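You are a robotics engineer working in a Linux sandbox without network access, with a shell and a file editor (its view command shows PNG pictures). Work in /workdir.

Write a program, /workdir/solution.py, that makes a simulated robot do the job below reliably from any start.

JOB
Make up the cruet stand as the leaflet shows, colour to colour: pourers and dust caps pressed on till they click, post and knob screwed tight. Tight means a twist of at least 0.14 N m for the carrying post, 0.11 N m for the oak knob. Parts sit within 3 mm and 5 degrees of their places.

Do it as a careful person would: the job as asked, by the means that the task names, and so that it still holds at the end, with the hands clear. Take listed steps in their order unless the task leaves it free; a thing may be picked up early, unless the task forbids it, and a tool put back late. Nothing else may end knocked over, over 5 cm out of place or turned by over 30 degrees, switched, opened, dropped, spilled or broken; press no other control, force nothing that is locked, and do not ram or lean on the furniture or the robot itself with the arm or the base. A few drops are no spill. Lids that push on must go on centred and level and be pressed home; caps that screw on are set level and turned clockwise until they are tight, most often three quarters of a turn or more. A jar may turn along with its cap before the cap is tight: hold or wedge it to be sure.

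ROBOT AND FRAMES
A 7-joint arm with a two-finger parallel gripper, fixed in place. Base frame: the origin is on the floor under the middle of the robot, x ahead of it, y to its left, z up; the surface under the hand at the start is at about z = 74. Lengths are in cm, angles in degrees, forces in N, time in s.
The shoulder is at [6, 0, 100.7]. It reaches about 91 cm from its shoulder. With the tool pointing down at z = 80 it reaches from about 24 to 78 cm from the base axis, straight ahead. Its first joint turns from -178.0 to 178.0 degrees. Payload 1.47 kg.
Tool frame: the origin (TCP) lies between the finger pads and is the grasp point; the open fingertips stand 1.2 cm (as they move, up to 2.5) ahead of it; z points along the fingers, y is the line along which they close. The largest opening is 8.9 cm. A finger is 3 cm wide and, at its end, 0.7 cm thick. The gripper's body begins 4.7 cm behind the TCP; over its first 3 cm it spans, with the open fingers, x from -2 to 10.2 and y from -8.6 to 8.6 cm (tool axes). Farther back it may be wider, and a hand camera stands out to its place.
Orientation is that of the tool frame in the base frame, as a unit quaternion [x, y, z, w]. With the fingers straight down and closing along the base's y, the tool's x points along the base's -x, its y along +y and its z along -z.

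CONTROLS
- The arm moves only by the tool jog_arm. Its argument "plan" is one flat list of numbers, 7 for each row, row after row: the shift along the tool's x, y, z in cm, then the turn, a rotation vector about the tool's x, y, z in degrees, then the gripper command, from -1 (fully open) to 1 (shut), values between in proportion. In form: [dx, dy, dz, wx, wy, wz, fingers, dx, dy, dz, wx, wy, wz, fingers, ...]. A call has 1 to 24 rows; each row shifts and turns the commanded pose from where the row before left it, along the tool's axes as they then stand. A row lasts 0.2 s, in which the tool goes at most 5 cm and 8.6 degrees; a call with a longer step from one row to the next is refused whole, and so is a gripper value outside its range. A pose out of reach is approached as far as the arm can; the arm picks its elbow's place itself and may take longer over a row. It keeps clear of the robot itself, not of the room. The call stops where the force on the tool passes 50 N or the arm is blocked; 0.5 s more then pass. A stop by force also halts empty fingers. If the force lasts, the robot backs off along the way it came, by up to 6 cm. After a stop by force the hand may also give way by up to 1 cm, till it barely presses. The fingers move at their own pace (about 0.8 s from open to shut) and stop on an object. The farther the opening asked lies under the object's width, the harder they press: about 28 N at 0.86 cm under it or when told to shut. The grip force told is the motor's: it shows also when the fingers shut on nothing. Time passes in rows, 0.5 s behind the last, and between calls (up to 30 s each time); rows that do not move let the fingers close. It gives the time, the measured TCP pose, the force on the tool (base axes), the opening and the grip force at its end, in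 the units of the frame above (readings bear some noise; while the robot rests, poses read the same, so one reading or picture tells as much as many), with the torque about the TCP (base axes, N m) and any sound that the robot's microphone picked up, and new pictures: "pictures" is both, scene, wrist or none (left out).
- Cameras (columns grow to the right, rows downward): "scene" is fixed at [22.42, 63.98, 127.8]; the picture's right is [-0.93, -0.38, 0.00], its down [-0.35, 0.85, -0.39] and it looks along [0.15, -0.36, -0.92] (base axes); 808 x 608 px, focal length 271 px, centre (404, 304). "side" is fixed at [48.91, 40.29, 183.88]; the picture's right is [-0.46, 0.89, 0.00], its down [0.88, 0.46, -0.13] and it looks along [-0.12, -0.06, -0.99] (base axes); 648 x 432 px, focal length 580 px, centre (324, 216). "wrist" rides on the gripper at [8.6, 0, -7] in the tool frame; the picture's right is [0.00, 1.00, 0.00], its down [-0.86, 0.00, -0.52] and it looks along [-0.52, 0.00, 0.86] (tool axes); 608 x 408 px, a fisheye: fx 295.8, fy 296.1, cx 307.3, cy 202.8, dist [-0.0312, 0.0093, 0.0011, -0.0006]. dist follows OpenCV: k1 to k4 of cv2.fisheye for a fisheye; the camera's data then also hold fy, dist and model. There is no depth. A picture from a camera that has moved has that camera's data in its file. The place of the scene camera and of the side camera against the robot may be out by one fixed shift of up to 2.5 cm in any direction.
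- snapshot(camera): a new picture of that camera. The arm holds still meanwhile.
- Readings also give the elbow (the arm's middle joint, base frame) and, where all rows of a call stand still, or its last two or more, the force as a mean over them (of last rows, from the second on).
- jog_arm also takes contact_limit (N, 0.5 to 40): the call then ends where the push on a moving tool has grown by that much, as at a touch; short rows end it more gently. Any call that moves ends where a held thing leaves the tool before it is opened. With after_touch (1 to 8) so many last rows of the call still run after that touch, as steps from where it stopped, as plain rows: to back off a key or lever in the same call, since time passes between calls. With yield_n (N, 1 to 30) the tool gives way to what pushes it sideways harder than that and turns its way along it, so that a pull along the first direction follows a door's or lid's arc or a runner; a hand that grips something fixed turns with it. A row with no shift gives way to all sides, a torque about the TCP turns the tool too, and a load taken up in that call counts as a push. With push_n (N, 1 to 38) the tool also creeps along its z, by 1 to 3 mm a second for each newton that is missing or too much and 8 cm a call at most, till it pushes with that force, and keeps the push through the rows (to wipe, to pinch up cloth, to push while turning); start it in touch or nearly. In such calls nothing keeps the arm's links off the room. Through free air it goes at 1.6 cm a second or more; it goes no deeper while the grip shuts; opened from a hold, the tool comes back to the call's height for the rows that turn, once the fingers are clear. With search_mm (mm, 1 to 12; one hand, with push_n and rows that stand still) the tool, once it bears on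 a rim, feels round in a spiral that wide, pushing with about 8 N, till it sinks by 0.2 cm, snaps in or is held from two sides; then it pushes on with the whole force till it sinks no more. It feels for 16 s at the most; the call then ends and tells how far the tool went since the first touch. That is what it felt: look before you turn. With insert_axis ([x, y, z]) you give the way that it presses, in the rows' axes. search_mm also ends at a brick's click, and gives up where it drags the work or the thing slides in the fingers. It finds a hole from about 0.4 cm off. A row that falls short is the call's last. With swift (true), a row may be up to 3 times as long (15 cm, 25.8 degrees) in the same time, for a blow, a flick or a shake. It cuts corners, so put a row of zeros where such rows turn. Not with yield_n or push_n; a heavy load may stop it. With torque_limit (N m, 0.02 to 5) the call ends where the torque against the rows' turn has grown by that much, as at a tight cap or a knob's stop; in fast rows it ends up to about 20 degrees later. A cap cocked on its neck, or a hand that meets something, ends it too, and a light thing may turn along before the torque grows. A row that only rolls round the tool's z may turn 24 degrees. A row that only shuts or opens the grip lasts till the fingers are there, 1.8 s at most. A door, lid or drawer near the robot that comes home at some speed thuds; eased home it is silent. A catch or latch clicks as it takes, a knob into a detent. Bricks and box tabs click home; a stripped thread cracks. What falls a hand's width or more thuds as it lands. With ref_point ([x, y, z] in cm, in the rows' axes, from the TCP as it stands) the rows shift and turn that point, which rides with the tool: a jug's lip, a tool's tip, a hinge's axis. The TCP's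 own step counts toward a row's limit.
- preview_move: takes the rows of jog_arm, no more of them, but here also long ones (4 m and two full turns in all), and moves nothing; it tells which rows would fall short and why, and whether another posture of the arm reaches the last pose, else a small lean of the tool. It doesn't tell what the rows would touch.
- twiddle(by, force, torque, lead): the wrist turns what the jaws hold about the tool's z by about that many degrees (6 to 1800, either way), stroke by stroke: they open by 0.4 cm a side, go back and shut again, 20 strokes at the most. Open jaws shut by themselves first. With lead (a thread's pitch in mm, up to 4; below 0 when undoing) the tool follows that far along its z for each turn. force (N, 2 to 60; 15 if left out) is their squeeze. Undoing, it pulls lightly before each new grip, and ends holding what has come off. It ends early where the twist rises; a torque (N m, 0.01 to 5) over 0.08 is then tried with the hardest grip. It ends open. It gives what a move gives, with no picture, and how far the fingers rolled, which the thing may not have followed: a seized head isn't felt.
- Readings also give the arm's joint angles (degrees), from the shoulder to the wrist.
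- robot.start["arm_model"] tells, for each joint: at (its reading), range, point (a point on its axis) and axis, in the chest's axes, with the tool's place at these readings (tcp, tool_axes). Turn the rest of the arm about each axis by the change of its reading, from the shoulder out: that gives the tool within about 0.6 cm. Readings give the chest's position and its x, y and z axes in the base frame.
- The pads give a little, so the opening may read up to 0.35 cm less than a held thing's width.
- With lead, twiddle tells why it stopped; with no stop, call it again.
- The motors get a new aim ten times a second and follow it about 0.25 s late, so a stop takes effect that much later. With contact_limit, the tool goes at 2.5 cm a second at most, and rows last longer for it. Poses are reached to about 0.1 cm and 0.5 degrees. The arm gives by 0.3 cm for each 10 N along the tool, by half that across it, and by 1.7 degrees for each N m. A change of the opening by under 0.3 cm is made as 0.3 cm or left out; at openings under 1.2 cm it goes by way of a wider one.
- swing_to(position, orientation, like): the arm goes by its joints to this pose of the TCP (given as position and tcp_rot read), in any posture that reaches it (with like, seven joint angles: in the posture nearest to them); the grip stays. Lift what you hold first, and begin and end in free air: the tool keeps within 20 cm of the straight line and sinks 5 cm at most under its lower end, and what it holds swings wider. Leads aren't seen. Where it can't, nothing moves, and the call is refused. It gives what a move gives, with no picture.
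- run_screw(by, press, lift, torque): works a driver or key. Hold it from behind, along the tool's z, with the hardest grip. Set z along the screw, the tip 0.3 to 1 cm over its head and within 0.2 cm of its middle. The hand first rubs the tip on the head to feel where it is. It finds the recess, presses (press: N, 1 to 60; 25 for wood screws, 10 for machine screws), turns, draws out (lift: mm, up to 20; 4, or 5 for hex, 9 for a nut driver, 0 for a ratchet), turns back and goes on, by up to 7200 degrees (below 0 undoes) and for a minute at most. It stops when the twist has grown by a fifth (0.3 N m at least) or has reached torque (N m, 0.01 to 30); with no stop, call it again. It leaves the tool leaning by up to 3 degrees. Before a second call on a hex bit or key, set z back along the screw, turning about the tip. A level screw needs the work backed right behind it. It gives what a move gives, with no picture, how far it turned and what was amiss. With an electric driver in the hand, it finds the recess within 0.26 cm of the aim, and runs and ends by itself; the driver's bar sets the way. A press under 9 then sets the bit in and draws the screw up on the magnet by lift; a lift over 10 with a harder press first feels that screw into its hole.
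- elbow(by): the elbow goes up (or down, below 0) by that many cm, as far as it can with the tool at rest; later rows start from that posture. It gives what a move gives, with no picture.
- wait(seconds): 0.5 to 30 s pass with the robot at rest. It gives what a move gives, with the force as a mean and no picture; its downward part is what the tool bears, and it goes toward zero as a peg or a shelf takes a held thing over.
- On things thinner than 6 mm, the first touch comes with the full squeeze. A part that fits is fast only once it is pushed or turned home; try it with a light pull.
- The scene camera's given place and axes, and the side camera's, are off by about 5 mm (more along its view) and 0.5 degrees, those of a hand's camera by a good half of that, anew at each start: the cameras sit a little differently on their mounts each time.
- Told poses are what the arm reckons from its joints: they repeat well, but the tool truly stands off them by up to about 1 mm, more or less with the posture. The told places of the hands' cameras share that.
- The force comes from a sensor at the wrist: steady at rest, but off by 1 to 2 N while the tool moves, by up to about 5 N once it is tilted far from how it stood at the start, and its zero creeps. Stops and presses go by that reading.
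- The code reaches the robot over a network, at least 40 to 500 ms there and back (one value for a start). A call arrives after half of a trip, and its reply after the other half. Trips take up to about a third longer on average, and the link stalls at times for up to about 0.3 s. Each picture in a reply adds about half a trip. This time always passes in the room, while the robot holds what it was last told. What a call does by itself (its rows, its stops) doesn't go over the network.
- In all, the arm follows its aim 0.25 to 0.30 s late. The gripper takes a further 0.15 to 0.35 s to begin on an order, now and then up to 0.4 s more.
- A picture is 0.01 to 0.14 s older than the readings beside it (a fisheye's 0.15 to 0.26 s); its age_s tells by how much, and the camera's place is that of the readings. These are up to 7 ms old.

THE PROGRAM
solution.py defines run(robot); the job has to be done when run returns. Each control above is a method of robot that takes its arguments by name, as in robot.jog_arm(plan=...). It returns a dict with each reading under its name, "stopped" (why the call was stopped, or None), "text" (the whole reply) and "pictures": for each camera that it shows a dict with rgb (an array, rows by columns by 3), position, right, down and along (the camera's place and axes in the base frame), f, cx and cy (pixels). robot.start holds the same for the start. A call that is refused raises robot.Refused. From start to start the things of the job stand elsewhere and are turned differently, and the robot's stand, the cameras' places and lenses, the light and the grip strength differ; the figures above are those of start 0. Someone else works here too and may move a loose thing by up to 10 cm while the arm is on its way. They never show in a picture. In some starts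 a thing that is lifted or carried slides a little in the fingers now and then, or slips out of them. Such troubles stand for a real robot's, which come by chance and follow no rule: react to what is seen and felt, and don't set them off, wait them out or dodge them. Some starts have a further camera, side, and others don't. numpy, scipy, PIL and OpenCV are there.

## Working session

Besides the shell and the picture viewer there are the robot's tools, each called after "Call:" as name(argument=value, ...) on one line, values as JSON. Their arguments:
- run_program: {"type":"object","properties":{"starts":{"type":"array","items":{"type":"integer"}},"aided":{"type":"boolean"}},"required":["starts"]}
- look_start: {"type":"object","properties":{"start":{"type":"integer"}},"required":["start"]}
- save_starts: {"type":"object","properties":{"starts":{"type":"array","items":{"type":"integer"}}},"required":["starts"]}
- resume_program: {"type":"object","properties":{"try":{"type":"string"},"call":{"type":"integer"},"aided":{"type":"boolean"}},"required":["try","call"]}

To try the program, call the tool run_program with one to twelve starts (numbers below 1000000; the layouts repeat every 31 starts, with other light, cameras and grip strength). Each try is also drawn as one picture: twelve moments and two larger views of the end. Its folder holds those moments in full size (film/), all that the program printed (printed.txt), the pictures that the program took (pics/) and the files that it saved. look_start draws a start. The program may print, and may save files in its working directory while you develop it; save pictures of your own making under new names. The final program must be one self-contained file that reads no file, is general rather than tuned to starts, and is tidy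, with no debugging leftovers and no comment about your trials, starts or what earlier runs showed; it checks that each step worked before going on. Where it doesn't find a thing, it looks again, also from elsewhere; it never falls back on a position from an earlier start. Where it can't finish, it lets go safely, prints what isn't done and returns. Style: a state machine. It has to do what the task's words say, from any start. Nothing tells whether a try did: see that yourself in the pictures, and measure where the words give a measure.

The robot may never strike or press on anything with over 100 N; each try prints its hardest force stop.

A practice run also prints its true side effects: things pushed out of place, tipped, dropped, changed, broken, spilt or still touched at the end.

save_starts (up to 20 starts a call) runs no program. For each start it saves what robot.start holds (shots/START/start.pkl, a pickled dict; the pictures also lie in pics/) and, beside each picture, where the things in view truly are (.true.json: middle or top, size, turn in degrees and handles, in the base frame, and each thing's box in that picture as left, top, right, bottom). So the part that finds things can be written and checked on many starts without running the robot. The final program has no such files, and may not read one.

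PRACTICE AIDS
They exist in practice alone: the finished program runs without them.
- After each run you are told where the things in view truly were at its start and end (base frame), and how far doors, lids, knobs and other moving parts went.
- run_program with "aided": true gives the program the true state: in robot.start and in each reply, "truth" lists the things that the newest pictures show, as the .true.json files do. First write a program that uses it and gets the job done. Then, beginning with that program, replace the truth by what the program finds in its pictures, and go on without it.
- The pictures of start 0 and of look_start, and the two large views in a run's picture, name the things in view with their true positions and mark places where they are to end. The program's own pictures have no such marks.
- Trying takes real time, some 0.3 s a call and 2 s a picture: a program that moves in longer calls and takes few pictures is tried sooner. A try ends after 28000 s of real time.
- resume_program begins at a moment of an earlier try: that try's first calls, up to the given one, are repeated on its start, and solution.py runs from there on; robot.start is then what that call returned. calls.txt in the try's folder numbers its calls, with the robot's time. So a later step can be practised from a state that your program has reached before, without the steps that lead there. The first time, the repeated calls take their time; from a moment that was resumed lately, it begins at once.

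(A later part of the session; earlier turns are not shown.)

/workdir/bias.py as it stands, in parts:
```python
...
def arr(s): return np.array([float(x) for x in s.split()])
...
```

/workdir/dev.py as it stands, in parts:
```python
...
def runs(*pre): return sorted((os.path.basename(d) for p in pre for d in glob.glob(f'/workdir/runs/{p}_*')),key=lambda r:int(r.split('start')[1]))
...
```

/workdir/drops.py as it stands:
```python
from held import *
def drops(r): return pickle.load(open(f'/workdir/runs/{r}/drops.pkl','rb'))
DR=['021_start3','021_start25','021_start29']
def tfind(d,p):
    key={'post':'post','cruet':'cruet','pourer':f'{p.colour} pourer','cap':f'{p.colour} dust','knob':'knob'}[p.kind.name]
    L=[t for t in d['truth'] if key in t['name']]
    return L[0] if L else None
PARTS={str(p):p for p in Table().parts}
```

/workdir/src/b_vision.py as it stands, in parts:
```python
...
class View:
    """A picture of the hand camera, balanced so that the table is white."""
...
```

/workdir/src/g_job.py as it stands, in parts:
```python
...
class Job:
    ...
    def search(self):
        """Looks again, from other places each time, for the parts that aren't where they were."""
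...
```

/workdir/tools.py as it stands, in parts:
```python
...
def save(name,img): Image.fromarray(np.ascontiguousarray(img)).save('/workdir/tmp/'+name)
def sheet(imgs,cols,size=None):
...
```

View /workdir/tmp/a.png

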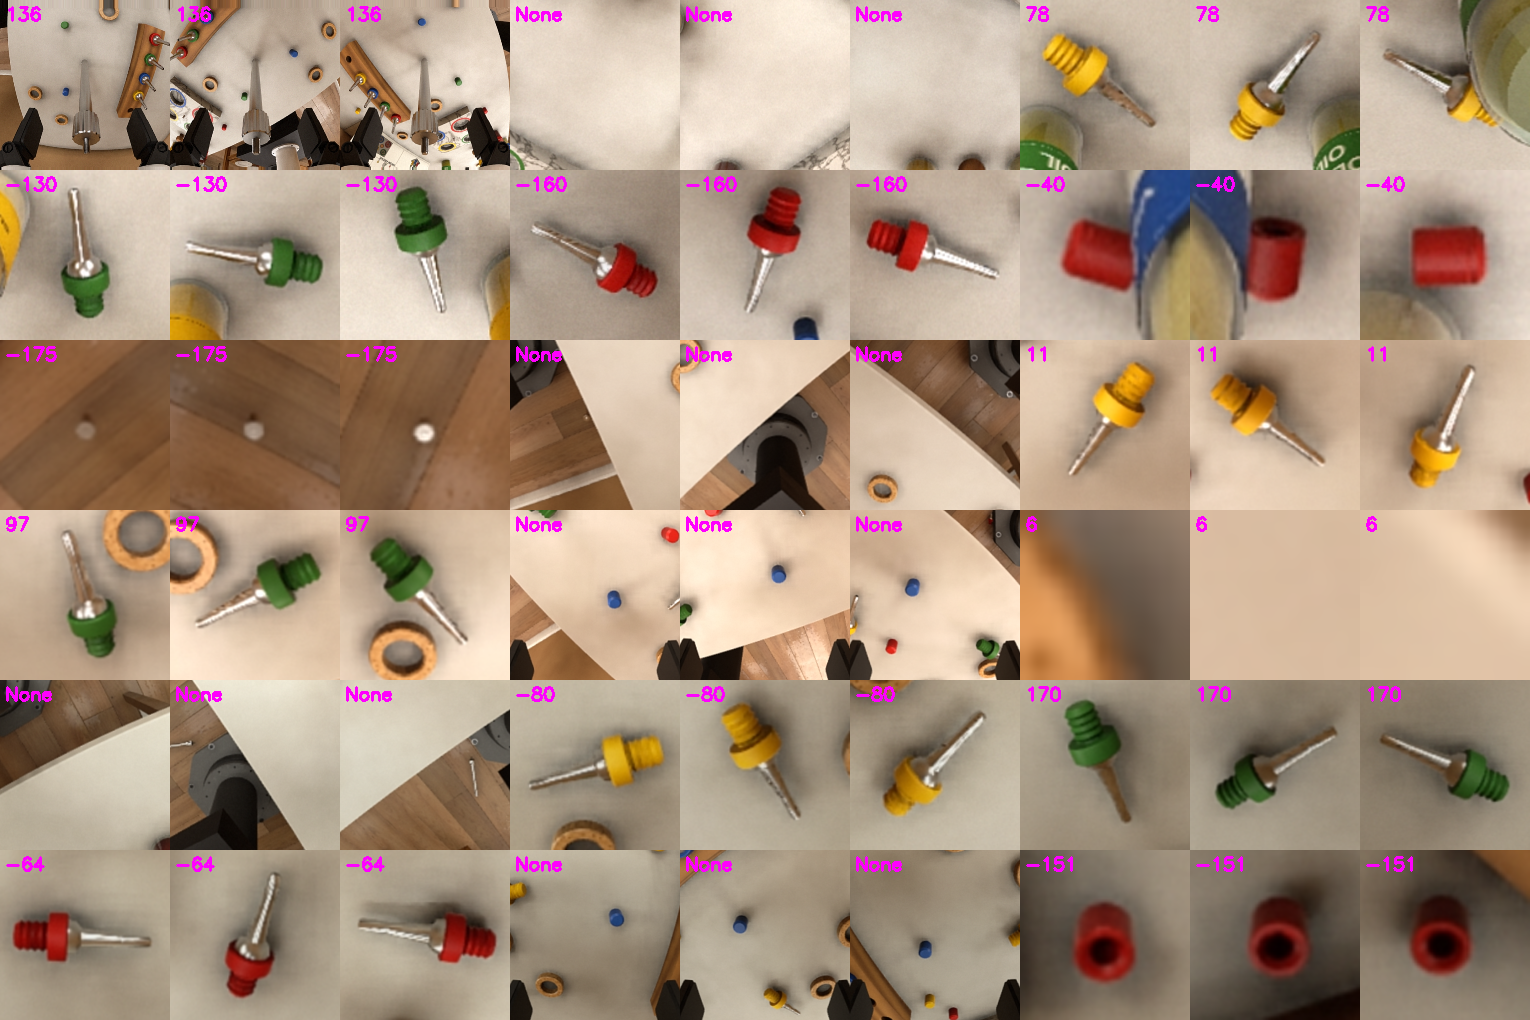

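```bash
cd /workdir && cat > st2.py <<'EOF'
from held import *
H=defaultdict(list); C=defaultdict(list); W=defaultdict(list); R=defaultdict(list); SN=defaultdict(list)
for r in runs(*sys.argv[1:]):
    last=None
    for l in open(f'runs/{r}/log.txt'):
        w=l.split(); k=w[2]
        m=re.search(r'pitch (\S+)',l)
        if m: pitch=float(m.group(1))
        if w[1]=='take>carry': w0=float(re.search(r' w (\S+)',l).group(1)); e0=re.search(r'err \[([^]]*)',l); W[k].append(w0)
        if w[1]=='carry>insert':
            w1=float(re.search(r' w (\S+)',l).group(1)); e1=re.search(r'err \[([^]]*)',l)
            if abs(w1-w0)>0.06 or (e0 and e1 and abs(arr(e1.group(1))[2]-arr(e0.group(1))[2])>0.17): print('slide?',r,k,w0,w1,e0 and e0.group(1),e1 and e1.group(1))
            m=re.search(r'tight \[([^]]*)\] loose \[([^]]*)\] \[([^]]*)\]',l)
            if m: H[k,pitch>14].append([float(m.group(1)),float(m.group(3)),*arr(m.group(2))])
        m=re.search(r'seen \[([^]]*)\] \[([^]]*)\]',l)
        if m: C[k,pitch>14].append([float(m.group(2)),*arr(m.group(1))])
        if w[1]=='screw>check': R[k].append([sum(map(float,re.findall(r'rolled ([\d.]+)',l))),float(re.findall(r'rolled [\d.]+ z([\d.]+)',l)[-1])])
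        m=re.search(r'snap F(\S+) z([\d.]+)',l)
        if m and pitch==0: SN[k].append([float(m.group(1)),float(m.group(2))])
np.set_printoptions(precision=2)
for n,D in (('held',H),('check',C),('width',W),('rolled',R),('snap',SN)):
    for k in sorted(D): a=np.array(D[k]); print(n,k,len(a),'min',a.min(0),'med',np.median(a,0),'max',a.max(0))
EOF
sed -i '1a import sys' st2.py; python st2.py 014 019 020
```

```text
slide? 020_start12 collar 3.99 3.92 0.07 0.05 0.01 -0.01  0.02  0.06
slide? 020_start12 pourer 2.55 2.55  0.01 -0.01  0.03  0.    0.05 -0.26
slide? 019_start16 collar 3.88 3.88  0.16  0.25 -0.06  0.05  0.22 -0.26
slide? 020_start26 collar 3.91 3.84 -0.03 -0.02 -0.05 -0.03 -0.09 -0.03
slide? 020_start26 cap 1.49 1.13 -0.03 -0.04 -0.03 -0.06 -0.1   4.63
held ('cap', False) 97 min [ 0.    0.   -0.12 -0.09 -0.27 -0.98] med [ 0.33  0.45  0.   -0.01 -0.05  0.16] max [0.64 0.77 0.2  0.08 0.16 1.72]
held ('cap', True) 7 min [  0.15   0.32  -0.19  -0.04  -0.15 -12.31] med [ 0.43  0.47 -0.04  0.    0.01  0.33] max [0.61 0.78 0.11 0.04 0.38 2.12]
held ('collar', False) 104 min [ 0.23  0.51 -0.28 -0.11 -0.12 -3.07] med [ 0.54  0.67 -0.06 -0.01  0.05 -1.38] max [0.74 0.78 0.11 0.17 0.19 0.03]
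held ('collar', True) 4 min [ 0.18  0.78 -0.26 -0.15 -0.12 -0.71] med [ 0.31  0.78 -0.12 -0.1   0.12 -0.4 ] max [ 0.57  0.79 -0.05 -0.07  0.23  0.82]
held ('cruet', False) 112 min [ 0.14  0.52 -0.16 -0.13 -0.28 -0.62] med [ 0.64  0.75  0.03 -0.01 -0.04 -0.23] max [0.83 0.86 0.14 0.15 0.1  0.47]
held ('cruet', True) 3 min [ 0.    0.   -0.06  0.   -0.1  -0.66] med [0. 0. 0. 0. 0. 0.] max [0.06 0.44 0.   0.08 0.   0.  ]
held ('knob', False) 23 min [ 0.13  0.24 -0.15 -0.03 -0.08 -3.07] med [ 0.21  0.36  0.05  0.    0.08 -1.02] max [0.4  0.45 0.2  0.07 0.27 0.62]
held ('knob', True) 1 min [ 0.5   0.74  0.12 -0.05 -0.15 -0.16] med [ 0.5   0.74  0.12 -0.05 -0.15 -0.16] max [ 0.5   0.74  0.12 -0.05 -0.15 -0.16]
held ('pourer', False) 108 min [ 0.01  0.13 -0.25 -0.11 -0.16 -2.13] med [ 0.16  0.31 -0.01 -0.01  0.08 -0.5 ] max [0.46 0.55 0.26 0.15 0.34 3.29]
check ('cap', False) 96 min [ 0.55 -0.17 -0.12 -0.12] med [ 0.87 -0.01  0.05  0.09] max [0.99 0.17 0.21 0.3 ]
check ('cap', True) 7 min [ 0.54 -0.09 -0.06 -0.04] med [ 0.67 -0.04 -0.01  0.08] max [0.79 0.12 0.13 0.25]
check ('collar', False) 104 min [ 0.47 -0.23 -0.14 -0.18] med [ 0.57 -0.02  0.03 -0.07] max [0.67 0.21 0.16 0.09]
check ('collar', True) 4 min [ 0.57 -0.09 -0.2  -0.12] med [ 0.64  0.03 -0.09 -0.06] max [0.67 0.23 0.07 0.02]
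check ('cruet', False) 112 min [ 0.37 -0.19 -0.12 -0.2 ] med [ 0.69 -0.01  0.01 -0.04] max [0.79 0.12 0.16 0.11]
check ('cruet', True) 2 min [0. 0. 0. 0.] med [0. 0. 0. 0.] max [0. 0. 0. 0.]
check ('knob', False) 23 min [ 0.72 -0.12 -0.16 -0.13] med [0.82 0.02 0.05 0.05] max [0.89 0.14 0.15 0.15]
check ('knob', True) 1 min [0.8  0.09 0.01 0.08] med [0.8  0.09 0.01 0.08] max [0.8  0.09 0.01 0.08]
check ('pourer', False) 108 min [ 0.6  -0.24 -0.26 -0.29] med [ 0.74 -0.05 -0.02 -0.11] max [0.8  0.22 0.23 0.28]
width cap 106 min 1.43 med 1.475 max 1.5
width collar 110 min 3.84 med 3.955 max 4.01
width cruet 116 min 2.2 med 2.27 max 2.29
width knob 24 min 3.75 med 3.825 max 3.88
width post 30 min 2.19 med 2.27 max 2.38
width pourer 108 min 2.55 med 2.59 max 2.61
rolled knob 24 min [2113.     99.85] med [2138.  100.] max [2156.   100.5]
rolled post 29 min [1412.     95.48] med [1422.     95.91] max [1451.    96.1]
snap cap 85 min [ 7.5  95.94] med [ 9.6  96.04] max [11.8  96.17]
snap pourer 101 min [13.6  91.45] med [15.9  91.54] max [18.9  96.86]
```

```bash
cd /workdir && python - <<'EOF'
from drops import *
D=drops('021_start3'); ims=[]
R=[d for d in D if d['tag']=='round']
for d in (R[0],R[3],R[4],[d for d in D if d['tag']=='post over'][0]):
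    v=View(d['pic'],d['fix']); ims.append(np.asarray(d['pic']['rgb']))
    steel=np.clip(1-v.rgb.min(2),0,1)*np.clip((0.5-v.saturation)/0.15,0,1)
    ims.append(np.dstack([np.uint8(np.clip(steel*400,0,255))]*3))
save('a.png',sheet(ims,4,(456,306)))
EOF
```

```text
(no output)
```

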